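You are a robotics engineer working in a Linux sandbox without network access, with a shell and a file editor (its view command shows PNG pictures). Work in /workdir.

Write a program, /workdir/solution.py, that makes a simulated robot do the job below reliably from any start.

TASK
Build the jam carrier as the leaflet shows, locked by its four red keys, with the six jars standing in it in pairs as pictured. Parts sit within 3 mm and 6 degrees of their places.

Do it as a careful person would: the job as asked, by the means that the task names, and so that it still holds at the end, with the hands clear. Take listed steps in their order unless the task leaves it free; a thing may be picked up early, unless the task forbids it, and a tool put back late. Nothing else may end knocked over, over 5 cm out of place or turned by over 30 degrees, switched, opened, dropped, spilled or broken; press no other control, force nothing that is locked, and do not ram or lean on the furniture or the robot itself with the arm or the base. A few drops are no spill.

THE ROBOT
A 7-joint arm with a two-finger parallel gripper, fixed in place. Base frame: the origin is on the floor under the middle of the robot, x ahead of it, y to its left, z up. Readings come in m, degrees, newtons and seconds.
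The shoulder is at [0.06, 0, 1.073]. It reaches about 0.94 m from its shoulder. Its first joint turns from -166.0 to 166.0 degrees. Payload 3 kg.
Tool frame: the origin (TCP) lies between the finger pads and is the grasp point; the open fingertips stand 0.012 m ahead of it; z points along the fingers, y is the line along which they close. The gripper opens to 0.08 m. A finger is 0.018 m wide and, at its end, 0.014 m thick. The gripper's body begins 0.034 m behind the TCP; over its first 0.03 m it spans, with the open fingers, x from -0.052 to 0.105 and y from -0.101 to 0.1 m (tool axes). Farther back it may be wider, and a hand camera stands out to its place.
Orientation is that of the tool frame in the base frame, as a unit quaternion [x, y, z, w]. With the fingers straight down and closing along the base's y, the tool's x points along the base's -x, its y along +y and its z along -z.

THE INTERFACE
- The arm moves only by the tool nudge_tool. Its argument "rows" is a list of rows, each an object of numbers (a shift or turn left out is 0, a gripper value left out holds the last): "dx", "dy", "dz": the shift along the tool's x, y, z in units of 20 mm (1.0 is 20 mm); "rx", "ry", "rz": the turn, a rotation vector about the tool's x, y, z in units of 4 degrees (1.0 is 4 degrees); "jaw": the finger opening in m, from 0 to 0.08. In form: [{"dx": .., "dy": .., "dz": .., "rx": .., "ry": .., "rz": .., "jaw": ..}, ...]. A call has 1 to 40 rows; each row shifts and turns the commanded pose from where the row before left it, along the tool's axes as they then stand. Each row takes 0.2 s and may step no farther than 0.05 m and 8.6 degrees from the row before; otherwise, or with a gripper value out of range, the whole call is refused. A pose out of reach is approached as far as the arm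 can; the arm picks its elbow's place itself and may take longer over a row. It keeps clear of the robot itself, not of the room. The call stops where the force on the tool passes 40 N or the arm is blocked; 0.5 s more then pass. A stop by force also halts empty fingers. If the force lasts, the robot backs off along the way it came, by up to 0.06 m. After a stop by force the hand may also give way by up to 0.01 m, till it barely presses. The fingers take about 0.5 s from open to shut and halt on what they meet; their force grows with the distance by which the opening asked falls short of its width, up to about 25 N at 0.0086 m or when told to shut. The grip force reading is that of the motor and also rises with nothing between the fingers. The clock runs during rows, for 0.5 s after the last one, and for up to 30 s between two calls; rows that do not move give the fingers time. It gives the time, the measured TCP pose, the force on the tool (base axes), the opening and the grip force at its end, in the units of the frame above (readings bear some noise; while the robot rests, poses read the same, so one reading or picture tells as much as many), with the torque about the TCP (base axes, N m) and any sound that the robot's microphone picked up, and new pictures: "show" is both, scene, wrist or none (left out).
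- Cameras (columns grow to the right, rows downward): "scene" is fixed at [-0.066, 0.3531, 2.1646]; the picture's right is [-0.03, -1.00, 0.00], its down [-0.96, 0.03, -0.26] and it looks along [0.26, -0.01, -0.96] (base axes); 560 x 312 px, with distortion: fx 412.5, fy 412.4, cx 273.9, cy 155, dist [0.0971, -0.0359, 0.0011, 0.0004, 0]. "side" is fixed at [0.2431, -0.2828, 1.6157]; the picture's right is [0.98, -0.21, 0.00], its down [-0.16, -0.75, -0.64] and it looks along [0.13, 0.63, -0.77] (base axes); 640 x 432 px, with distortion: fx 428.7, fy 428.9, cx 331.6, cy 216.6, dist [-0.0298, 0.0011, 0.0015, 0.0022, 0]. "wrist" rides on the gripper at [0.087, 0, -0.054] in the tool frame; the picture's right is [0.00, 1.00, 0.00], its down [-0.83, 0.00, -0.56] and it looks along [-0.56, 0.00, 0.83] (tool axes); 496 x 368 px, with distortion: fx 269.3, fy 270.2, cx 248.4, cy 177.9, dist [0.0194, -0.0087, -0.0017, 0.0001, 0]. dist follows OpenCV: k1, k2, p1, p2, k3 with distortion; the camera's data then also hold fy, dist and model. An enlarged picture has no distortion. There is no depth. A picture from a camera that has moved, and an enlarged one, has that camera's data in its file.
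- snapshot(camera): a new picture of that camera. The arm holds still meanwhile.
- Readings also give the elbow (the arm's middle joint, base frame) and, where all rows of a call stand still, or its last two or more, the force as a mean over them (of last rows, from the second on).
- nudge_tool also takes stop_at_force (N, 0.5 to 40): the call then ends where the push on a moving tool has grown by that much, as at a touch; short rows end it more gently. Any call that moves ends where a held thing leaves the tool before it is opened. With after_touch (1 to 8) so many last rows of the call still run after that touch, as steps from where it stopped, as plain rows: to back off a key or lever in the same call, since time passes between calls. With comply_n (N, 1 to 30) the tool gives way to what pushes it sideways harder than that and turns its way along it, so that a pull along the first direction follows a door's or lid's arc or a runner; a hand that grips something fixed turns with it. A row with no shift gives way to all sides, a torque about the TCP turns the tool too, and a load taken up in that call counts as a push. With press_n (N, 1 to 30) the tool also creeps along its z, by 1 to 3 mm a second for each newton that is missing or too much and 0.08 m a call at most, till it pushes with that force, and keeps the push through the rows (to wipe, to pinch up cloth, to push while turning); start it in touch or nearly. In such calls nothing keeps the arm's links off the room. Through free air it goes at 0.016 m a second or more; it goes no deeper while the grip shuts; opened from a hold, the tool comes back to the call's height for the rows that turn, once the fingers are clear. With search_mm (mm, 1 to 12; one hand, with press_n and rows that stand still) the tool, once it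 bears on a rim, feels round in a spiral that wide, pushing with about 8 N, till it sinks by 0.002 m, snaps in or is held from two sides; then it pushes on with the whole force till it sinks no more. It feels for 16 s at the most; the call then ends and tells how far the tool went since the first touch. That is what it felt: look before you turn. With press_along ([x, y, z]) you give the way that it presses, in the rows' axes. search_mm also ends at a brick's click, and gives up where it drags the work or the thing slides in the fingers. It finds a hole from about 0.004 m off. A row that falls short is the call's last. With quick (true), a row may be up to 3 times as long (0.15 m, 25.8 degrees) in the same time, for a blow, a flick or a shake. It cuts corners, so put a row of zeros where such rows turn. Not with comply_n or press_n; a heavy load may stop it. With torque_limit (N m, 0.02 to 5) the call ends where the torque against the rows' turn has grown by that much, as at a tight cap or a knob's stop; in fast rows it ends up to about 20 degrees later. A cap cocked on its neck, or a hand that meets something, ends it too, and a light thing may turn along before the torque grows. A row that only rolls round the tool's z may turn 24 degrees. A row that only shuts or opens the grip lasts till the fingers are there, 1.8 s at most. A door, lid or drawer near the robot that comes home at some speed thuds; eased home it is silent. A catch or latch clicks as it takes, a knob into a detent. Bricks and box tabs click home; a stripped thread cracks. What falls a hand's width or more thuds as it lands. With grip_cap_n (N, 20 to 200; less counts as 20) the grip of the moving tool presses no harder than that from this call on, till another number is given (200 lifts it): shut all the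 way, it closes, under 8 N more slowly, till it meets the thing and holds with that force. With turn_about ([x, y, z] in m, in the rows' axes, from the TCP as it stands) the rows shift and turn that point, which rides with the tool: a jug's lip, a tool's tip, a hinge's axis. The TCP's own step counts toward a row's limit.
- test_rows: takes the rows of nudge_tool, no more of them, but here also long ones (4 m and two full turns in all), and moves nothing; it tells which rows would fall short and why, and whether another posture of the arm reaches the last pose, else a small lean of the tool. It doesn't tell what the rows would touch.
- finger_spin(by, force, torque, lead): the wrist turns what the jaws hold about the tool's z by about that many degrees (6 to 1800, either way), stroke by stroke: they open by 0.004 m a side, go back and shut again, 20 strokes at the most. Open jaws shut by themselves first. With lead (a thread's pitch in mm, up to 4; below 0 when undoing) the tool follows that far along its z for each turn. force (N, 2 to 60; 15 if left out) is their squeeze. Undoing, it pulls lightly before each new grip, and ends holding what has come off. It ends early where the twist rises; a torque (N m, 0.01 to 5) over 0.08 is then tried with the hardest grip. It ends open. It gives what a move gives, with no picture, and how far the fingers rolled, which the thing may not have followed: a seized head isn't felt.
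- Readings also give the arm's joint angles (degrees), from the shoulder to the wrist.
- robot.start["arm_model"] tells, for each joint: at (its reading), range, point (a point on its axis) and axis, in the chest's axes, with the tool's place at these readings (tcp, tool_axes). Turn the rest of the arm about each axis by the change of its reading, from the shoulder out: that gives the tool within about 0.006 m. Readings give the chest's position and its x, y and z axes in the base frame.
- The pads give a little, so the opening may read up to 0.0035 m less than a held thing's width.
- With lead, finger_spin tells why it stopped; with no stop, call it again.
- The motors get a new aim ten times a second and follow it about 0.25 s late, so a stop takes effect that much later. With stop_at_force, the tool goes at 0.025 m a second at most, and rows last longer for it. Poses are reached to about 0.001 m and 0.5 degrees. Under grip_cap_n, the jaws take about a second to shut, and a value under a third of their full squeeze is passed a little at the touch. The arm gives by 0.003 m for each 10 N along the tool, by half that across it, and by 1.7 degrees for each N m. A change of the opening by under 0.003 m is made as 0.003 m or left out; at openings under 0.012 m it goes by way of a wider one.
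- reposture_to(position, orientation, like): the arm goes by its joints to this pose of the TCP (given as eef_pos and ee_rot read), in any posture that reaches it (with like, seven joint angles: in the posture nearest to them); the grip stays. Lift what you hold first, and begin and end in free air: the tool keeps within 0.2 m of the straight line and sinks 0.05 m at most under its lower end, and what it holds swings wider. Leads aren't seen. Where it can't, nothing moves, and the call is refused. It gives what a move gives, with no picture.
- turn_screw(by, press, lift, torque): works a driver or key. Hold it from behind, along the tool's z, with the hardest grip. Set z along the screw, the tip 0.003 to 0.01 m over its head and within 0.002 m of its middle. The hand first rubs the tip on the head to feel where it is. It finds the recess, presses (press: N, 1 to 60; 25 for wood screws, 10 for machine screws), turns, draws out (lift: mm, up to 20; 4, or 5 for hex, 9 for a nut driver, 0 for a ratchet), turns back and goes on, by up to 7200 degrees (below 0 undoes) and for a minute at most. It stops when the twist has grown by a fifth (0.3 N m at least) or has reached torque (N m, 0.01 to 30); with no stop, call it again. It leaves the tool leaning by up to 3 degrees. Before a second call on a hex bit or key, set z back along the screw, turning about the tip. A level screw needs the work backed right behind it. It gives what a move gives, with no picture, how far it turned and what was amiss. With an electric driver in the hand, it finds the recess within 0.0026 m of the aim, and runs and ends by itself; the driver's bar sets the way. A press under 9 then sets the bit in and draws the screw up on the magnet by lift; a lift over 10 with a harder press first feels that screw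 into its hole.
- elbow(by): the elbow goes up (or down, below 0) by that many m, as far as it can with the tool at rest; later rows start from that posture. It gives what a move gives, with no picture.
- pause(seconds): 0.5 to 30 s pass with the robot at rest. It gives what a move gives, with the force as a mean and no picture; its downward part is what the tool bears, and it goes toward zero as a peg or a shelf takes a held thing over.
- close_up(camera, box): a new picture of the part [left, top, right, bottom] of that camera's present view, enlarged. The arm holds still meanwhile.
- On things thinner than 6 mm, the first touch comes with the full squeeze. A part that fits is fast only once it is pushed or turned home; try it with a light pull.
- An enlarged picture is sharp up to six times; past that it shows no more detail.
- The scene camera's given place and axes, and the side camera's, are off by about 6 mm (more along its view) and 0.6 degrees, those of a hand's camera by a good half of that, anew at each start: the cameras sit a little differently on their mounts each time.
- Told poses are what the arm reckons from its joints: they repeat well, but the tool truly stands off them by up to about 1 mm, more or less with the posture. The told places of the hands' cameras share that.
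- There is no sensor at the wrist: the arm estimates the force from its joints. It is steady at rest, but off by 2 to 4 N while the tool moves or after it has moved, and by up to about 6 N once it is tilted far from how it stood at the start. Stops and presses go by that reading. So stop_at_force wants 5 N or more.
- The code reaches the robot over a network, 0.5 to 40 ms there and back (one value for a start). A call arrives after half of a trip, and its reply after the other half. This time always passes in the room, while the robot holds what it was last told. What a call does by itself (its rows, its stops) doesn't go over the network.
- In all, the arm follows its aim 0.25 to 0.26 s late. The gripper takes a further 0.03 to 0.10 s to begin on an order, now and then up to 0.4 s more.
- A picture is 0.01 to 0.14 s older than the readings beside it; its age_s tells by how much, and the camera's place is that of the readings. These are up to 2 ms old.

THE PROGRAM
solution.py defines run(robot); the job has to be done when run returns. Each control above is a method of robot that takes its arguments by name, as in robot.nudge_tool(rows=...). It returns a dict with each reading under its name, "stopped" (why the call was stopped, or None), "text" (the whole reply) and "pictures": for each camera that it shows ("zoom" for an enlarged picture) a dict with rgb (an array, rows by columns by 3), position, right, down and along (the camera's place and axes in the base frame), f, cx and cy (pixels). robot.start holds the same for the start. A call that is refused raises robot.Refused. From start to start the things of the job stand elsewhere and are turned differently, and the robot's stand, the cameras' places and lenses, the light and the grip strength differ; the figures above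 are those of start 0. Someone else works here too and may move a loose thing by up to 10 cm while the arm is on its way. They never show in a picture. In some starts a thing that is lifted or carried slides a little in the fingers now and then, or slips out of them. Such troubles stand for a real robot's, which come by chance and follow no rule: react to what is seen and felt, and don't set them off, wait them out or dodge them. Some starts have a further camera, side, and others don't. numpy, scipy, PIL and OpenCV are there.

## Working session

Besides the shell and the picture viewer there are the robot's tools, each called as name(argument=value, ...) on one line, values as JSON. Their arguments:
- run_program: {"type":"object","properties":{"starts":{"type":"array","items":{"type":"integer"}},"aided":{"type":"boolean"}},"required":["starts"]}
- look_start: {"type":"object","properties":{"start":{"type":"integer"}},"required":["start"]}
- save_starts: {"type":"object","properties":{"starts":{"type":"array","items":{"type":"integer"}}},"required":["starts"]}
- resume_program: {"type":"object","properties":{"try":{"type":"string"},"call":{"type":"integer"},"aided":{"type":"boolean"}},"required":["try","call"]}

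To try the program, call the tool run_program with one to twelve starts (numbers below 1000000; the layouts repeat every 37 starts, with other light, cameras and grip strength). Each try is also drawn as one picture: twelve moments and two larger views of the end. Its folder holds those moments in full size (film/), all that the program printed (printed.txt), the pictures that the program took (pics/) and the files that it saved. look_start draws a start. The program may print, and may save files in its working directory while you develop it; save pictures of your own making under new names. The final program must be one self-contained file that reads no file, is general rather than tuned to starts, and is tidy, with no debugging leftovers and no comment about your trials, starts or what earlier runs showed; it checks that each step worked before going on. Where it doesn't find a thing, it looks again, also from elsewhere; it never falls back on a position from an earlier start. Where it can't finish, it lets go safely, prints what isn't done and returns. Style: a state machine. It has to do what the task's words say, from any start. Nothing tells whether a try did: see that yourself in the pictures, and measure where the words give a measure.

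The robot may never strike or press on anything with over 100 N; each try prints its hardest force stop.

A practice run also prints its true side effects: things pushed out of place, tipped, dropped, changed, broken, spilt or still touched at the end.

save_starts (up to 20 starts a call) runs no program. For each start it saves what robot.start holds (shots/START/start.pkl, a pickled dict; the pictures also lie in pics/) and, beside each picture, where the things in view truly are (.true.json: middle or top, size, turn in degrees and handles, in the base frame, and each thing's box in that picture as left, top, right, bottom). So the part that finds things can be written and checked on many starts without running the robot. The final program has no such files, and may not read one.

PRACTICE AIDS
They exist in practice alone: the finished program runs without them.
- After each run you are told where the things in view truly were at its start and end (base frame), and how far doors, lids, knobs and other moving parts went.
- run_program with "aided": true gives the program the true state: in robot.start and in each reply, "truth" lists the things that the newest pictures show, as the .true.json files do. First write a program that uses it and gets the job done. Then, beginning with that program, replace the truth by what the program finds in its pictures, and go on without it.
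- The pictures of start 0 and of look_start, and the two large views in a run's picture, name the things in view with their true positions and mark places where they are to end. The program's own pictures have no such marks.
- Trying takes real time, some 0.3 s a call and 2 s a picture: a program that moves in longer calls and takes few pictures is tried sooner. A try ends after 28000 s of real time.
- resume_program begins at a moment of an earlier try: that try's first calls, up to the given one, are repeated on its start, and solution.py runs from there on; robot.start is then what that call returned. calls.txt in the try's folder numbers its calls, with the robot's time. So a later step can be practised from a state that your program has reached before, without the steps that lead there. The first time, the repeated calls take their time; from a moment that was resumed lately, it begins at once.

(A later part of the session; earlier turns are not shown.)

View /workdir/runs/040_start73/film.png

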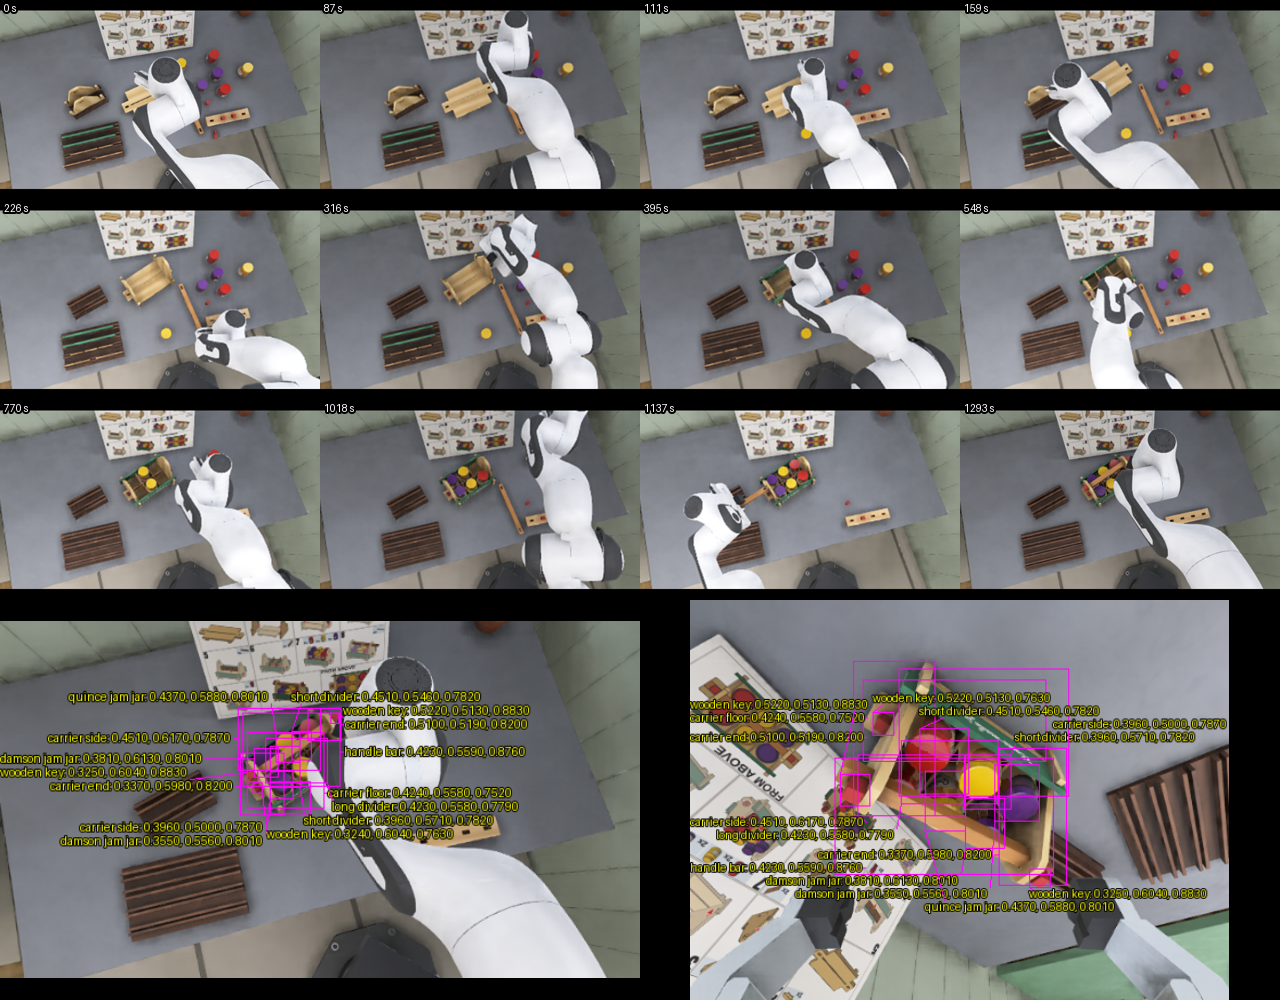

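```bash
cd /workdir; ls; md5sum solution.py; wc -l src/*.py; ls runs | tail -12
```

```text
exp
pics
runs
shots
solution.py
src
start0
tools
dd0f2d0c1ff9a6499a33a5946292628d  solution.py
   291 src/a_geometry.py
   391 src/b_vision.py
   283 src/c_arm.py
   258 src/d_world.py
   533 src/e_plan.py
   771 src/f_job.py
  2527 total
038_start35
038_start36
039_start12
039_start13
039_start24
039_start32
039_start36
040_start67
040_start69
040_start73
040_start75
040_start80
```

```bash
cd /workdir; cat src/f_job.py
```

```text
# ---------------------------------------------------------------- the job

PATIENCE, MOST_TRIES = 8, 20
LIFT = 35.0
SLIDES = ('drag', *BAR_SHOVES)
AROUND = np.vstack([np.eye(3), -np.eye(3)])
SIDEWAYS = ((-40, -65, -15, -95, -125), (40, 65, 15, 95, 125))


class Job:
    """The state machine. Each state is a method that returns the next state, or None at the end."""

    def __init__(self, robot):
        self.robot, self.arm = robot, Arm(robot)
        self.world = World(self.arm.kinematics.shoulder[2] - 333)
        self.planner = Planner(self.world, self.arm.kinematics)
        self.steps = leaflet_steps()
        self.may_drag = True
        self.move = self.held = self.last_look = None
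        self.troubles, self.lost, self.tries = [], [], 0

    def run(self, state):
        while state:
            try:
                state = state()
            except Trouble as trouble:
                self.troubles.append(trouble)
                state = self.recover if len(self.troubles) < PATIENCE + 3 else self.give_up

    # ------------------------------------------------------------ moving

    @property
    def carried(self):
        return None if self.held is None else self.move.thing

    def go(self, *poses, **how):
        if not self.arm.move(*poses, **how):
            raise Trouble(f'the hand did not get through: {self.arm.stopped}')

    def travel(self, goal, onward):
        """Goes to a pose by a clear way, ready to go on to another."""
        arm = self.arm
        load = self.carried and (self.carried.shape, self.held)
        route = self.planner.route(arm.aim, arm.joints, goal, onward, max(arm.gap, arm.jaw), self.world.obstacles(self.carried), load)
        if route is None:
            raise Trouble('there is no clear way for the arm')
        if not arm.follow(route, goal):
            raise Trouble(f'the arm was stopped on its way: {arm.stopped}')

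    def holding(self, T):
        """The tool's pose that brings the held part to a pose in the carrier."""
        return self.world.floor.pose @ T @ inv(self.held)

    def destination(self):
        return self.world.floor.pose @ self.move.entry if self.move.step else self.move.entry

    def in_carrier(self):
        """The held part's pose in the carrier."""
        return inv(self.world.floor.pose) @ self.arm.tool @ self.held

    def put(self, T, up=0.0, **how):
        self.go(self.holding(shifted(T, up * Z)), **how)

    def push(self, T, speed=15):
        """Moves the held part toward a pose in the carrier until it is there or meets something."""
        self.arm.move(self.holding(T), speed=speed, feel=8, free=False)
        self.check_grip()

    def touch_down(self, tool):
        """Lowers the hand to about a pose, until it or what it holds only just rests on what is below."""
        self.arm.move(shifted(tool, -4 * Z), speed=15, feel=6, free=False)
        self.go(shifted(self.arm.tool, 0.5 * Z), free=False)

    def wiggle(self, start, end, swings, strokes):
        """Feeds the held part slowly from one pose to another while swinging it, so that it finds a narrow opening.

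        After trouble it swings wider.
        """
        wider = 1 + min(len(self.troubles), 2) / 2
        swings = itertools.cycle([wider * sense * swing for swing in swings for sense in (1, -1)])
        self.put(start, speed=25, free=False)
        poses = [shifted(between(start, end, (k + 1) / (strokes + 1)), next(swings)) for k in range(strokes)] + [end]
        self.go(*map(self.holding, poses), speed=6.5, free=False)

    def check_grip(self):
        if self.arm.gap < self.move.width / 2:
            raise Trouble(f'the {self.move.thing.kind.name} is not in the fingers')

    # ------------------------------------------------------------ looking

    def outward(self, azimuth, reach):
        return np.r_[self.arm.kinematics.shoulder[:2], self.world.table] + reach * level(azimuth)

    def look_at(self, target, distance, turns, elevations=(56, 68), points=None, thing=None):
        """A picture of a place, from the direction that shows the thing best; turn 0 looks away from the robot."""
        ahead = heading(target - self.arm.kinematics.shoulder)
        tool = self.planner.view(target, distance, [ahead + turn for turn in turns], elevations, thing)
        if tool is None:
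            return []
        self.travel(tool, tool)
        if not self.carried and self.arm.gap < 75:
            self.arm.open(80)
        picture = self.arm.picture(points)
        if self.carried:
            self.carried.pose = self.arm.tool @ self.held
            picture.in_front.append((self.carried.shape, self.carried.pose))
        return [picture]

    def look_round(self, target, distance, **how):
        return [picture for turns in SIDEWAYS for picture in self.look_at(target, distance, turns, **how)]

    def look_over_table(self, distance=530, turn=0):
        """Pictures of the whole table, and the middle of what they show."""
        scene = self.robot.start['pictures']['scene']
        eye, along = np.array(scene['position']) * 1000, np.array(scene['along'])
        ahead = heading(eye + along * (self.world.table - eye[2]) / along[2] - self.arm.kinematics.shoulder)
        return self.outward(ahead, 600), [picture for side, reach in ((44, 580), (22, 720), (0, 560), (-22, 720), (-44, 580))
                                          for picture in self.look_at(self.outward(ahead + side, reach), distance, (turn,), (70,))]

    def sight(self, thing, pictures, loose, turn=UPRIGHT):
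        """Fits a thing that stands still, taking it to be within `loose` of where it is thought to be, or turned from there."""
        guess = thing.pose @ turn
        guess[2, 3] += thing.corners[:, 2].min() - apply(guess, thing.shape.corners)[:, 2].min()
        yaw = 0.01 if thing.sight is LID else min(np.degrees(loose / thing.shape.radius), 2 * loose)
        return Fit(thing.sight, guess, pictures, (loose, loose, 0.8, 0.3, 0.3, yaw), thing.level_frame,
                   self.world.bodies(thing), thing.kind.colour)

    def see_carrier(self, pictures, slack, but=(), least=0.3):
        """Finds where the carrier stands now, leaving out some kinds of parts; the slack is along it and across it."""
        world = self.world
        parts = [t for t in world.built() if t.kind not in [*JARS, HANDLE_BAR, RED_KEY, *but]]
        guess = shift(*world.floor.pose[:2, 3], world.table) @ spin(Z, heading(world.floor.pose[:3, 0]))
        fit = Fit(Group([(t.shape, t.seat) for t in parts]), guess, pictures, (*slack, 0.7, 0.1, 0.1, slack[1] / 2),
                  guess, world.bodies(*parts))
        if fit.support < least:
            raise Trouble('the carrier is not where it was', world.floor)
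        world.place_carrier(fit.pose)

    def see_bar(self, pictures):
        """Finds how the bar hangs in the carrier, level or tipped in one end; tells whether it is there."""
        bar = self.world.bar
        hole = self.world.floor.pose @ shift(np.copysign(95, apply(bar.seat, BAR.middle)[0]), 0, 136)
        fits = [Fit(BAR, bar.pose, pictures, (along, 1, 1, 0.5, tilt, 0.5), frame, self.world.bodies(bar), HANDLE_BAR.colour)
                for along, tilt, frame in ((3, 0.5, None), (25, 0.5, None), (12, 5, hole))]
        fit = max(fits, key=lambda f: f.support - 0.02 * fits.index(f))
        if fit.support > 0.45:
            self.world.note(bar, fit.pose)
        return fit.support > 0.45

    def see_held(self, picture, standing=False):
        """Finds how the part sits in the fingers, where it can shift and pivot unless it stands; tells whether it is seen there."""
        thing, tool = self.move.thing, self.arm.tool
        guess, fits = tool @ self.held, []
        for shifts, pivot in ((1, 1), (5, 6), (12, 20)):
            slack = (2 + shifts, 0.2, 0.3, 0.2, 0.03, 0.2) if standing else (shifts, 0.2, shifts, 0.2, pivot, 0.2)
            if not fits or fits[-1].support < 0.65:
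                fits.append(Fit(thing.sight, guess, [picture], slack, guess if standing else tool, self.world.bodies(thing),
                                None if thing.kind in JARS else thing.kind.colour))
        fit = max(fits, key=lambda f: f.support - 0.1 * fits.index(f))
        if fit.support > 0.42:
            self.held, thing.pose = inv(tool) @ fit.pose, fit.pose
        return fit.support > 0.42

    def observe(self, *places, slack=(1.5, 1.5), standing=False):
        """Measures the held part and the carrier in one picture that shows the part and these points of the carrier."""
        self.check_grip()
        part = apply(self.in_carrier(), self.move.thing.shape.corners)
        picture = self.arm.picture(apply(self.world.floor.pose, np.vstack([part, *places])))
        if not self.see_held(picture, standing):
            raise Trouble(f'the {self.move.thing.kind.name} is not to be seen in the fingers')
        self.see_carrier([picture], slack)
        return picture

    def miss(self, T, points=None):
        """How far the held part, or these points of it, are off a pose in the carrier."""
        points = self.move.thing.shape.corners if points is None else points
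        return np.linalg.norm(apply(self.in_carrier(), points) - apply(T, points), axis=1).max()

    def expect(self, T, within, points=None):
        if self.miss(T, points) > within:
            raise Trouble(f'the {self.move.thing.kind.name} does not go in')

    def see_neighbours(self, thing, pictures):
        """Finds anew how the things round a lost one stand, for it may have struck them."""
        for other in self.world.things:
            if other.seat is None and other not in (thing, self.carried) and np.linalg.norm(other.middle - thing.middle) < 260:
                fit = self.sight(other, pictures, 5)
                if fit.support > 0.55 and fit.seen > 30:
                    other.pose = fit.pose

    def watch(self, pictures):
        """Checks that the loose things in view are where they were."""
        for thing in self.planner.movable():
            seen = np.concatenate([[]] + [picture.coloured(thing.sight, thing.pose, thing.kind.colour, self.world.bodies(thing))
                                          for picture in pictures])
            if len(seen) > 25 and seen.mean() < 0.25 and thing.sight is not JAR:
                raise Trouble(f'the {thing.kind.name} is not where it was', thing)

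    def study(self, thing):
        """Finds from close by how a thing stands or lies."""
        world, middle, size = self.world, thing.middle, thing.shape.radius
        block = world.of(KEY_BLOCK)[0].pose
        for x in BLOCK_HOLES if thing.kind is RED_KEY and middle[2] < world.table + 28 else ():
            if np.linalg.norm((apply(block, (x, 0, 0)) - middle)[:2]) < 14:
                thing.pose = block @ shift(x, 0, 4)
                return
        pictures = self.look_round(middle, 230 + size, elevations=(48, 58, 70), points=middle + (size + 10) * AROUND, thing=thing)
        hints = [thing.pose @ turn for turn in (UPRIGHT, thing.kind.double) if turn is not None]
        T = recognise(thing.kind, pictures, world.known(thing), np.r_[middle[:2], world.table], 25, True, hints) if pictures else None
        if T is not None:
            thing.pose = T

    # ------------------------------------------------------------ states: finding and fetching

    def survey(self):
        """Looks over the table, calibrates the hand camera and finds everything."""
        world, arm = self.world, self.arm
        world.things.clear()
        again = len(self.troubles)
        middle, pictures = self.look_over_table(530 - 25 * (again % 3), 25 * ((again + 1) % 3 - 1))
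        arm.grey = table_grey(pictures)
        for picture in pictures:
            picture.grey, picture.camera = arm.grey, picture.tool @ CAMERA
        floor = recognise(CARRIER_FLOOR, pictures, [], middle, 650)
        if floor is None:
            raise Trouble('the floor is not to be seen')
        for turn, elevation in ((-70, 66), (0, 60), (70, 66)):
            pictures += self.look_at(floor[:3, 3], 400, (turn, 0.7 * turn), (elevation, 76))
        arm.mount, floor = calibrate(pictures, floor)
        world.table = middle[2] = floor[2, 3]
        for picture in pictures:
            picture.camera = picture.tool @ arm.mount
        world.add(CARRIER_FLOOR, floor)
        for kind in KINDS:
            while len(world.of(kind)) < kind.count:
                behind = self.outward(heading(middle - arm.kinematics.shoulder), 870)
                T = recognise(kind, pictures, world.known(), *((behind, 300) if kind is STANDING_LEAFLET else (middle, 650)))
                if T is None:
                    raise Trouble(f'the {kind.name} is not to be seen')
                world.add(kind, T)
        for key in world.of(RED_KEY):
            self.study(key)
        world.outline = ConvexHull(np.vstack([t.corners[:, :2] for t in world.things])).equations
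        self.troubles.clear()
        return self.choose

    def due(self):
        """The next step. The bar's steps go by where it is, so that it is taken up again if it shifts."""
        listed = self.steps[0] if self.steps else None
        if listed and listed.method != 'pin_bar':
            return listed
        if self.world.bar.seat is None:
            return THREAD_BAR
        if self.world.ends_passed() < 2:
            return PUSH_BAR
        off = abs(apply(self.world.bar.seat, BAR.middle)[0])
        return CENTRE_BAR if off > (3 if listed else 1) + 0.2 * self.tries else listed

    def choose(self):
        self.tries += 1
        if self.tries > MOST_TRIES:
            self.troubles.append(Trouble('moving things about leads nowhere'))
        if len(self.troubles) >= PATIENCE or self.tries > MOST_TRIES:
            return self.give_up
        step = self.due()
        if step is None:
            return self.inspect
        self.move = self.planner.next_move(step, self.may_drag)
        if self.move is None:
            self.lost += [t for t in self.world.of(step.kind) if t.seat is None]
            raise Trouble(f'no way is found to bring the {step.kind.name} to its place')
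        thing = self.move.thing
        self.world.note(thing, thing.pose @ thing.kind.turns[self.move.hold.pick.number])
        return self.locate

    def locate(self):
        """Comes down over the thing, looking twice on the way. A plate, which is then seen edge on, is first seen from the side."""
        arm, hold, thing = self.arm, self.move.hold, self.move.thing
        before, pictures = hold.pose @ shift(0, 0, -hold.pick.back), []
        if thing.kind in PLATES and abs(thing.pose[2, 2]) > 0.9:
            across = heading(thing.pose[:3, 1]) - heading(thing.middle - arm.kinematics.shoulder)
            turns = sorted((wrap(across + side + turn) for side in (0, 180) for turn in (0, 25, -25)), key=abs)
            pictures = self.look_at(thing.middle, 270, turns, (60, 72), thing.corners, thing)
        arm.jaw, doubt = hold.width + hold.room, 0.015 if pictures else 0.1
< truncated lines 287-477 >
...ggling it through each narrow: the height, and the ways to swing.

        Its pitch is hard to see edge on, so the height of its middle tells whether it is down.
        """
        move, middle = self.move, self.move.thing.shape.middle
        seat = apply(move.seat, move.thing.shape.corners)
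        self.observe(seat)
        self.put(move.seat, narrows[0][0] + 12, speed=70)
        self.observe(seat)
        for height, swings in narrows:
            self.wiggle(shifted(move.seat, (height + 1) * Z), shifted(move.seat, (height - 4.5) * Z), swings, 4 + 2 * len(swings))
        self.push(move.entry)
        self.observe(seat, slack=(0.4, 0.4))
        self.expect(move.entry, 10)
        if apply(self.in_carrier(), middle)[2] > apply(move.entry, middle)[2] + 4.5:
            raise Trouble(f'the {move.thing.kind.name} does not go down')
        return self.release

    def hang_side(self):
        self.observe(apply(self.move.seat, SIDE.corners))
        self.put(self.move.seat, 55, speed=100)
        return self.lower_in([(23, [1.2 * X, 1.1 * Y])])

    def set_divider(self):
        return self.lower_in([(6, [1.1 * Y, 1.1 * X])])

    def cross_divider(self):
        return self.lower_in([(46, [1.3 * Y]), (18, [1.1 * X])])

    def stand_jar(self):
        """Lowers a jar into its cell. The short dividers can swivel, so it feels its way past them and sets them square."""
        seat = self.move.seat
        cell = apply(seat, box(-45, 45, -45, 45, 0, 46).corners)
        self.observe(cell)
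        self.put(seat, 56, speed=80)
        self.observe(cell)
        for aside in (0, 3, -3):
            self.put(shifted(seat, aside * X), 45, speed=25, free=False)
            self.push(shifted(seat, aside * X + 4 * Z), speed=25)
            if self.miss(shifted(seat, aside * X + 4 * Z)) < 5:
                break
        self.expect(shifted(seat, aside * X + 4 * Z), 5)
        strokes = [shifted(seat, x * X + 4 * Z) for x in (2, -2, 0) if abs(seat[0, 3] + x) < 62]
        self.go(*map(self.holding, strokes), speed=10, free=False)
        self.push(seat)
        self.expect(seat, 4)
        return self.release

    def thread_bar(self):
        """Feeds the bar through the first end until it lies balanced there."""
        move = self.move
        hole = apply(move.seat, box(-8, 8, -25, 25, -15, 31).corners)
        for up in (25, 0):
            self.put(move.entry, up, speed=80)
            self.observe(hole)
        self.wiggle(move.seat @ shift(-134), move.seat @ shift(-125), [1.5 * Z], 10)
        self.push(move.seat @ shift(-110))
        self.observe(hole, slack=(4, 1.5))
        self.expect(move.seat @ shift(-110), 8)
        self.push(move.seat @ shift(2), speed=25)
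        self.expect(move.seat @ shift(2), 4)
        return self.release

    def push_bar(self):
        """Feeds the bar on through the second end, feeling ever wider for the hole, or else takes it back to where it balances."""
        seat = self.move.seat
        self.put(seat @ shift(min((inv(seat) @ self.in_carrier())[0, 3] + 5, -46)), speed=15, free=False)
        for swings in ([2 * Z], [4 * Z], [4 * Z + 1.5 * Y, 4 * Z - 1.5 * Y]):
            self.put(seat @ shift(-46), speed=25, free=False)
            self.observe(apply(seat, box(85, 105, -25, 25, -15, 31).corners), slack=(3, 1.5))
            self.wiggle(seat @ shift(-39), seat @ shift(-28), swings, 12)
            self.push(seat @ shift(3.5))
            if self.miss(seat @ shift(3.5)) < 4:
                return self.rock_bar(self.holding(seat), seat[:3, 0])
        self.put(seat @ shift(-93), speed=25, free=False)
        raise Trouble('the bar does not go through', self.move.thing)

    def centre_bar(self):
        off = apply(self.move.thing.seat, BAR.middle)[0]
        return self.rock_bar(shifted(self.arm.aim, -off * self.world.floor.pose[:3, 0]), np.sign(off) * X)

    def rock_bar(self, tool, side):
        """Brings the bar to rest from one side with a few strokes to and fro, which leave both ends upright."""
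        for swing in (-2, 1.3, 0):
            self.go(shifted(tool, swing * self.world.floor.pose[:3, :3] @ side), speed=10, free=False)
        return self.release

    def pin_bar(self):
        """Sets a key into the bar's hole and draws the bar to the middle with it."""
        world, seat, bar = self.world, self.move.seat, self.world.bar
        hole = apply(seat, box(-22, 22, -25, 25, 4, 35).corners)
        for up in (48, 28):
            self.put(shifted(seat, 5 * unit(seat[:3, 3] * (1, 1, 0))), up, speed=2 * up)
            picture = self.observe(hole, slack=(0.3, 1))
            fit = Fit(BAR, bar.pose, [picture], (1.2, 0.5, 1.5, 0.3, 0.1, 0.2), None, world.bodies(bar), HANDLE_BAR.colour)
            bar.pose, bar.seat = fit.pose, inv(world.floor.pose) @ fit.pose
        goal = pose(seat[:3, :3], min(apply(bar.seat, [(-108.5, 0, -4), (108.5, 0, -4)]),
                                      key=lambda point: np.linalg.norm(point - seat[:3, 3])))
        self.wiggle(shifted(goal, 21 * Z), shifted(goal, 14.5 * Z), [1.2 * Y, 1.3 * X], 12)
        self.push(shifted(goal, 11 * Z))
        self.expect(shifted(goal, 11 * Z), 4.5)
        self.push(shifted(seat, 3 * Z))
        self.expect(shifted(seat, 3 * Z), 3.5)
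        return self.release

    # ------------------------------------------------------------ states: checking and mending

    def let_go(self, room=5):
        arm, thing = self.arm, self.move.thing
        self.world.note(thing, arm.tool @ self.held)
        self.held = None
        arm.open(self.move.width + min(room, self.move.hold.room))

    def release(self):
        self.let_go(5 if self.move.step else 10)
        return self.withdraw

    def withdraw(self):
        arm = self.arm
        if self.move.hold.drop.back:
            self.go(arm.aim @ shift(0, 0, -self.move.hold.drop.back), speed=20)
        self.go(shifted(arm.aim, 25 * Z), speed=40)
        self.last_look = arm.picture(np.vstack([self.move.thing.corners + 20 * d for d in AROUND]))
        arm.move(shifted(arm.aim, (HOVER - 25) * Z - arm.aim[:3, 2] * (8, 8, 0)))
        return self.verify

    def verify(self):
        """Looks whether the thing has stayed where it was put."""
        world, move, thing = self.world, self.move, self.move.thing
        if move.step is None and thing is not world.floor:
            thing.pose = move.entry
            if thing.stance:
                self.study(thing)
            fit = self.sight(thing, [self.last_look], 1 if thing.stance else 3)
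            if fit.support < 0.35:
                raise Trouble(f'the {thing.kind.name} has not stayed where it was put', thing)
            thing.pose = fit.pose
            return self.choose
        self.may_drag = False
        if move.step:
            world.note(thing, world.floor.pose @ move.seat)
        pictures = self.look_round(thing.middle, 300, thing=thing)
        self.see_carrier(pictures + [self.last_look], (6, 3), but=[CARRIER_END])
        if move.step and thing is not world.bar:
            fit = self.measure(thing, move.seat, pictures + [self.last_look] * (thing.kind is not CARRIER_END or not pictures))
            thing.pose = fit.pose
            if not self.seated(thing, move.seat, fit, move.step.within):
                raise Trouble(f'the {thing.kind.name} is not in its place', thing if fit.support < 0.35 else None)
            self.count_in(move)
        if world.bar.seat is not None and not self.see_bar(pictures):
            raise Trouble('the bar is not in its place', world.bar)
        self.troubles.clear()
        self.watch(pictures)
        return self.choose

    def count_in(self, move):
        """Notes that a step is done."""
        move.thing.seat = move.seat
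        self.world.place_carrier(self.world.floor.pose)
        self.steps.remove(move.step)
        self.troubles, self.tries = [], 0

    def measure(self, thing, seat, pictures):
        """Fits a part at or above its seat."""
        fits = []
        for up, loose in ((0, 1.5), (0, 5), (15, 7)):
            if not fits or fits[-1].support < 0.55:
                turn = min(np.degrees(loose / thing.shape.radius), 1.5 * loose)
                fits.append(Fit(thing.kind.sight, self.world.floor.pose @ shifted(seat, up * Z), pictures,
                                (loose, loose, loose, turn, turn, 0.01 if thing.kind in JARS else turn), None,
                                self.world.bodies(thing), thing.kind.colour))
        return max(fits, key=lambda f: f.support - 0.1 * fits.index(f))

    def seated(self, thing, seat, fit, within, least=0.35):
        middle = shift(*thing.shape.middle)
        off = six_of(inv(self.world.floor.pose @ seat @ middle) @ fit.pose @ middle)
        return fit.support > least and np.hypot(*off[:2]) < within and -5 < off[2] < 3 and np.linalg.norm(off[3:]) < 2 * within

    def inspect(self):
        """Looks at the finished carrier from both sides and tells what is amiss."""
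        world = self.world
        middle = apply(world.floor.pose, (0, 0, 80))
        ahead = heading(middle - self.arm.kinematics.shoulder)
        pictures = []
        for side in (-125, -55, 55, 125):
            turn = heading(world.floor.pose[:3, 0]) + side - ahead
            pictures += self.look_at(middle, 340, (turn, turn - 15, turn + 15), (50, 62, 74, 86))
        self.see_carrier(pictures, (4, 3), but=[CARRIER_END])
        if self.see_bar(pictures) and self.due():
            return self.choose
        for thing in world.built():
            fit = self.measure(thing, thing.seat, pictures)
            if fit.seen > 30 and not self.seated(thing, thing.seat, fit, 5, 0.25):
                print(f'The {thing.kind.name} does not look as if it is in its place.')
        return None

    def back_off(self):
        """Draws the hand out of where it is, with the part if it still has it."""
        arm, move = self.arm, self.move
        if self.carried and arm.gap < move.width / 2:
            self.lost.append(self.carried)
            self.let_go()
        elif self.carried and move.method in SLIDES:
            self.let_go()
        elif self.carried and move.step:
            back = (move.entry[:3, 3] - move.seat[:3, 3]) * (1, 1, 0)
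            way = (move.entry[:3, 3] - self.in_carrier()[:3, 3]) @ unit(back)
            if 0 < way < np.linalg.norm(back) + 10 and arm.tool[2, 3] < self.holding(move.entry)[2, 3] + 10:
                arm.move(shifted(arm.tool, way * self.world.floor.pose[:3, :3] @ unit(back)), speed=25, free=False)
        elif not self.carried and move and arm.jaw == 0:
            arm.open(max(arm.gap + 6, move.width + move.hold.room))
        if move and not self.carried and move.hold.pick.back and apart(arm.tool, move.thing.pose @ move.hold.pose)[0] < 30:
            arm.move(arm.tool @ shift(0, 0, -move.hold.pick.back), speed=25, free=False)
        rise = np.clip(self.world.table + 230 - arm.tool[2, 3], 30, HOVER)
        arm.move(shifted(arm.tool, 25 * Z), speed=30, free=False)
        arm.move(shifted(arm.tool, (rise - 25) * Z - arm.tool[:3, 2] * (8, 8, 0)), speed=100)

    def recover(self):
        if self.troubles[-1].lost:
            self.lost.append(self.troubles[-1].lost)
        if self.move and self.move.method == 'pin_bar' and self.carried and self.arm.gap > 8:
            self.lost.append(self.world.bar)
        self.back_off()
        return self.resume

    def resume(self):
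        """Takes up the job again where it can; a part that keeps giving trouble is put down to be taken anew."""
        if self.world.outline is None:
            return self.survey
        outdated = self.carried and self.move.step and self.move.step is not self.due()
        if outdated or self.carried and (len(self.troubles) % 3 == 0 or len(self.troubles) >= PATIENCE):
            return self.put_away
        if self.lost:
            return self.search
        self.see_carrier(self.look_round(self.world.floor.middle, 340), (8, 5))
        return self.carry if self.carried else self.choose

    def put_away(self):
        move = self.planner.park(self.carried, [Hold(0, inv(self.held), self.move.width, self.move.hold.room)])
        if move is None:
            raise Trouble(f'there is no place to put the {self.carried.kind.name} down')
        self.move = move
        return self.bring

    def search(self):
        """Looks for a thing that has been moved or has fallen: first near where it was, then all over the table."""
        world, move, thing = self.world, self.move, self.lost[0]
        place = np.r_[thing.middle[:2], world.table]
        distance = 400 - 45 * (len(self.troubles) % 3)
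        pictures = self.look_round(place, distance, elevations=(58, 72)) + self.look_at(place, distance, (0, 30, -30), (80,))
        self.lost = [t for t in self.lost if t is not thing]
        if thing is world.bar and thing.seat is not None and self.see_bar(pictures):
            return self.resume
        if move and move.step in self.steps and move.thing is thing:
            fit = self.measure(thing, move.seat, pictures)
            if fit.support > 0.55 and fit.seen > 20 and self.seated(thing, move.seat, fit, move.step.within):
                self.count_in(move)
                return self.resume
        if thing is world.floor and len(world.built()) > 1:
            self.see_carrier(pictures, (50, 50), least=0.38)
            return self.resume
        self.see_neighbours(thing, pictures)
        kind, known, fallen = thing.kind, world.known(thing), thing is not world.floor
        T = recognise(kind, pictures, known, place, 200, fallen, [thing.stood] * fallen) if pictures else None
        if T is None:
            middle, more = self.look_over_table()
            T = recognise(kind, pictures + more, known, middle, 650, fallen)
        if T is None:
            raise Trouble(f'the {kind.name} is not to be found', thing)
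        if thing is world.floor:
            thing.pose, self.may_drag = min((T @ turn for turn in BOTH_WAYS), key=lambda found: apart(found, thing.pose)[1]), True
        else:
            thing.pose, thing.seat = T, None
            self.study(thing)
            world.note(thing, thing.pose)
        self.watch(pictures)
        return self.resume

    def give_up(self):
        """Sets down what is in the hand, lifts the hand and tells what is left to do."""
        arm = self.arm
        if self.carried:
            arm.move(shifted(arm.tool, (self.world.table - arm.tool[2, 3]) * Z), speed=25, feel=8, free=False)
            self.let_go(10)
        self.back_off()
        left = [step.kind.name for step in self.steps]
        if len(left) > 2 or self.due() in (THREAD_BAR, PUSH_BAR, CENTRE_BAR):
            left.append(HANDLE_BAR.name)
        print(f'Stopped because {self.troubles[-1]}. Not done:', ', '.join(left) or 'the last look')
        return None


def run(robot):
    job = Job(robot)
    job.run(job.survey)
```

```bash
cd /workdir; sed -n 280,480p src/f_job.py
```

```text
        arm, hold, thing = self.arm, self.move.hold, self.move.thing
        before, pictures = hold.pose @ shift(0, 0, -hold.pick.back), []
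        if thing.kind in PLATES and abs(thing.pose[2, 2]) > 0.9:
            across = heading(thing.pose[:3, 1]) - heading(thing.middle - arm.kinematics.shoulder)
            turns = sorted((wrap(across + side + turn) for side in (0, 180) for turn in (0, 25, -25)), key=abs)
            pictures = self.look_at(thing.middle, 270, turns, (60, 72), thing.corners, thing)
        arm.jaw, doubt = hold.width + hold.room, 0.015 if pictures else 0.1
        self.travel(shifted(thing.pose @ before, HOVER * Z), thing.pose @ hold.pose)
        self.watch([arm.picture()])
        for height, loose in ((35, 5), (25, 1.5)):
            pictures.append(arm.picture(np.vstack([thing.corners + d for d in 2 * loose * AROUND])))
            fit = self.sight(thing, pictures, loose)
            other = fit if thing.kind.double is None else self.sight(thing, pictures, loose, thing.kind.double)
            if other.support > max(fit.support + doubt, 0.55):
                thing.pose = other.pose
                raise Trouble(f'the {thing.kind.name} is turned another way than it seemed')
            if fit.latest < 0.35:
                raise Trouble(f'the {thing.kind.name} is not where it was', thing)
            thing.pose = fit.pose
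            self.go(shifted(thing.pose @ before, height * Z), speed=4 * height)
        return self.rake if self.move.method == 'rake' else self.grip

    def rake(self):
        """Presses the shut fingers on a thing and draws it over the table; it is then looked for anew."""
        arm, move, thing = self.arm, self.move, self.move.thing
        goal = thing.pose @ move.hold.pose
        self.go(goal @ shift(0, 0, -move.hold.pick.back), goal, speed=40)
        arm.move(shifted(goal, -12 * Z), speed=12, feel=6, free=False)
        arm.wipe((apply(move.entry, thing.shape.middle) - thing.middle) * (1, 1, 0), 8)
        self.go(shifted(arm.aim, 25 * Z), speed=40)
        self.go(shifted(arm.aim, (HOVER - 25) * Z))
        thing.pose = move.entry
        self.planner.balked.clear()
        self.lost.append(thing)
        return self.search

    def grip(self):
        arm, move, thing = self.arm, self.move, self.move.thing
        goal = thing.pose @ move.hold.pose
        self.planner.balked.append(goal)
        if move.hold.pick.back:
            self.go(goal @ shift(0, 0, -move.hold.pick.back), speed=50)
        if thing.corners[:, 2].max() < self.world.table + 12:
            self.touch_down(goal)
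        else:
            arm.move(goal, speed=25, feel=10)
        if apart(arm.tool, goal)[0] > 3.5:
            raise Trouble(f'the fingers met something on their way to the {thing.kind.name}', thing)
        arm.open(0)
        if abs(arm.gap - move.width + 0.7) > 1.5 + 0.06 * move.width:
            raise Trouble(f'the fingers have not got the {thing.kind.name}', thing)
        self.planner.balked.clear()
        off = six_of(inv(arm.tool) @ goal) * (1, 0, 1, 0, 1, 0)
        self.held, thing.stood = motion(off) @ inv(move.hold.pose), thing.pose
        if move.method == 'slide_on':
            seat, entry = min(move.step.goals, key=lambda goal: apart(goal[0], self.in_carrier())[1])
            if np.less(apart(seat, self.in_carrier()), (38, 15)).all():
                move.seat, move.entry = seat, entry
                return self.slide_home
        return getattr(self, move.method) if move.method in SLIDES else self.lift

    def lift(self):
        """Lifts the part, unless it is caught in something."""
        arm, thing, start = self.arm, self.move.thing, self.arm.aim
        lifted = arm.move(shifted(start, LIFT * Z), speed=25, feel=12 + 3 * len(self.troubles))
        self.check_grip()
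        if not lifted:
            arm.move(start, speed=25, free=False)
            self.let_go()
            raise Trouble(f'the {thing.kind.name} is caught', thing)
        return self.carry

    def carry(self):
        """Looks at the part in the fingers; one that has slid too far there is put down to be taken anew."""
        move = self.move
        seen = self.see_held(self.arm.picture(apply(self.arm.tool @ self.held, move.thing.shape.corners)))
        room = self.world.obstacles(move.thing).clearance(self.destination() @ inv(self.held), move.width)
        return self.bring if room > -1.5 and (seen or move.step is None) else self.put_away

    def bring(self):
        move = self.move
        tool = (leant(move.slot, -1) if move.slot else UPRIGHT) @ self.destination() @ inv(self.held)
        hovers = [self.destination() @ T @ inv(self.held) for T in move.step.hovers] if move.step else [shifted(tool, 45 * Z)]
        self.travel(hovers[self.arm.kinematics.solve(hovers)[1].argmax()], tool)
        return getattr(self, move.method)

    # ------------------------------------------------------------ states: placing

    def drag(self):
        """Slides the floor over the table to the site, with what is built on it."""
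        world = self.world
        to_hand = inv(world.floor.pose) @ self.arm.aim
        self.go(*[T @ to_hand for T in self.planner.drag_path(self.move.entry)[1:]], speed=50)
        self.may_drag = False
        return self.release

    def set_down(self):
        arm, thing = self.arm, self.move.thing
        seen = self.see_held(arm.picture(apply(arm.tool @ self.held, thing.shape.corners)))
        tool = self.move.entry @ inv(self.held)
        self.go(shifted(tool, (12 if seen else 40) * Z), speed=80)
        if thing.kind is CARRIER_END:
            self.touch_down(tool)
        else:
            arm.move(shifted(tool, -0.5 * Z), speed=12, feel=8, free=False)
        self.check_grip()
        return self.roll_over if thing.kind is HANDLE_BAR and abs(self.move.entry[2, 2]) < 0.5 else self.release

    def roll_over(self):
        """Tips the bar from its side onto its face, with one fingertip that follows its upper edge."""
        arm, move = self.arm, self.move
        self.let_go(24)
        start, obstacles = shifted(arm.tool, (self.world.table + 26.5 - arm.tool[2, 3]) * Z), self.world.obstacles(move.thing)
        across = unit(np.cross(Z, move.entry[:3, 0]))
        way = max(across, -across, key=lambda side: obstacles.clearance(shifted(start, 35 * side), arm.gap))
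        touch = shifted(start, ((arm.gap - move.width) / 2 + 1) * way)
        self.go(start, speed=25)
        self.go(*[shifted(touch, far * way + up * Z) for far, up in ((0, 0), (4.5, 3.6), (10, 6), (16, 6.8), (20, 6.8))], speed=12)
        edge = shift(*move.thing.middle[:2], self.world.table) @ shift(*8 * way)
        move.entry = move.thing.pose = edge @ spin(np.cross(Z, way), 90) @ inv(edge) @ move.entry
        return self.withdraw

    def slot_in(self):
        """Stands a plate in a slot of a rack and leans it most of the way to where it will rest."""
        move, slot, floor = self.move, self.move.slot, self.world.floor
        rack, depth = slot.rack, slot.rack.shape.high[2] - 8
        in_rack, pictures = inv(rack.pose) @ leant(slot, -1) @ move.entry, []
        for up in (45, depth + 10):
            self.put(inv(floor.pose) @ rack.pose @ in_rack, up, speed=2 * up)
            pictures.append(self.arm.picture())
            self.see_held(pictures[-1])
            pictures[-1].in_front.append((move.thing.shape, move.thing.pose))
            fit = self.sight(rack, pictures, 1.5)
            if fit.support > 0.4:
                rack.pose = fit.pose
        move.entry = leant(slot) @ rack.pose @ in_rack
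        place, across = inv(floor.pose) @ rack.pose @ in_rack, rack.pose[:3, 1] @ floor.pose[:3, :3]
        self.wiggle(shifted(place, (depth + 2) * Z), shifted(place, (depth - 4.5) * Z), [1.2 * across, 2.4 * across], 12)
        self.push(place)
        self.see_held(self.arm.picture())
        self.expect(place, 6, move.thing.shape.corners[apply(in_rack, move.thing.shape.corners)[:, 2] < 12])
        self.go(leant(slot, 0.7) @ shifted(self.arm.tool, 0.5 * Z), speed=15, free=False)
        return self.release

    def slide_on(self):
        """Stands an end on the table before the tenon and takes it anew as it stands."""
        arm, move = self.arm, self.move
        self.observe(apply(move.seat, END.corners), apply(move.entry, END.corners))
        self.put(move.entry, 14, speed=60)
        self.push(shifted(move.entry, -Z), speed=12)
        arm.open(move.width + 5)
        self.go(arm.tool)
        arm.open(0)
        return self.slide_home

    def slide_home(self):
        """Slides an end over the table onto the tenon; after trouble it feels sideways for the tenon's tip."""
        arm, move, floor = self.arm, self.move, self.world.floor
        outward = unit(move.entry[:3, 3] - move.seat[:3, 3])
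        near = apply(move.seat, END.corners[END.corners[:, 2] < 30]), apply(move.entry, END.corners)
        standing = self.in_carrier()
        self.held = inv(arm.tool) @ floor.pose @ shift(*standing[:2, 3]) @ spin(Z, heading(standing[:3, 0]))
        height = arm.tool[2, 3] - 0.3

        def slid(out):
            now = self.in_carrier()
            goal = shift(*(move.seat[:3, 3] + out * outward)) @ spin(Z, heading(move.seat[:3, 0]) - heading(now[:3, 0]))
            T = goal @ shift(*-now[:2, 3]) @ now
            return shifted(T, (height - self.holding(T)[2, 3]) * Z)

        self.observe(*near, standing=True)
        self.put(slid(40), speed=20, free=False)
        if self.troubles:
            self.wiggle(slid(39), slid(34), [2 * Y], 8)
        for out, within in ((24, 9), (-4, 4)):
            self.push(slid(out), speed=20)
            self.observe(*near, slack=(5, 1.5), standing=True)
            self.expect(shifted(move.seat, max(out, 0) * outward), within, [(-24, 0, 18), (24, 0, 18)])
        return self.release

    def drop_key(self):
        """Slides a key down the end's face into the tenon; pushing it against that face also closes the joint."""
        seat = self.move.seat
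        outward = unit(seat[:3, 3] * (1, 1, 0))
        hole = apply(seat, box(-20, 20, -28, 28, 10, 20).corners)
        tipped = pose(None, seat[:3, 3]) @ spin(np.cross(Z, outward), 2) @ pose(seat[:3, :3])
        for up in (45, 27):
            self.put(shifted(tipped, 4 * outward), up, speed=2 * up)
            self.observe(hole, slack=(0.3, 1.5))
        flush = shifted(tipped, -3 * outward)
        self.put(flush, 22.5, speed=12, free=False)
        self.wiggle(shifted(flush, 21 * Z), shifted(flush, 16.5 * Z - 1.5 * outward), [1.2 * Y], 6)
        self.push(shifted(seat, 4 * Z - 4.5 * outward))
        self.expect(shifted(seat, 4 * Z - 4.5 * outward), 4.5)
        return self.release

    def lower_in(self, narrows):
        """Lowers the held plate to its entry, wiggling it through each narrow: the height, and the ways to swing.

        Its pitch is hard to see edge on, so the height of its middle tells whether it is down.
        """
```

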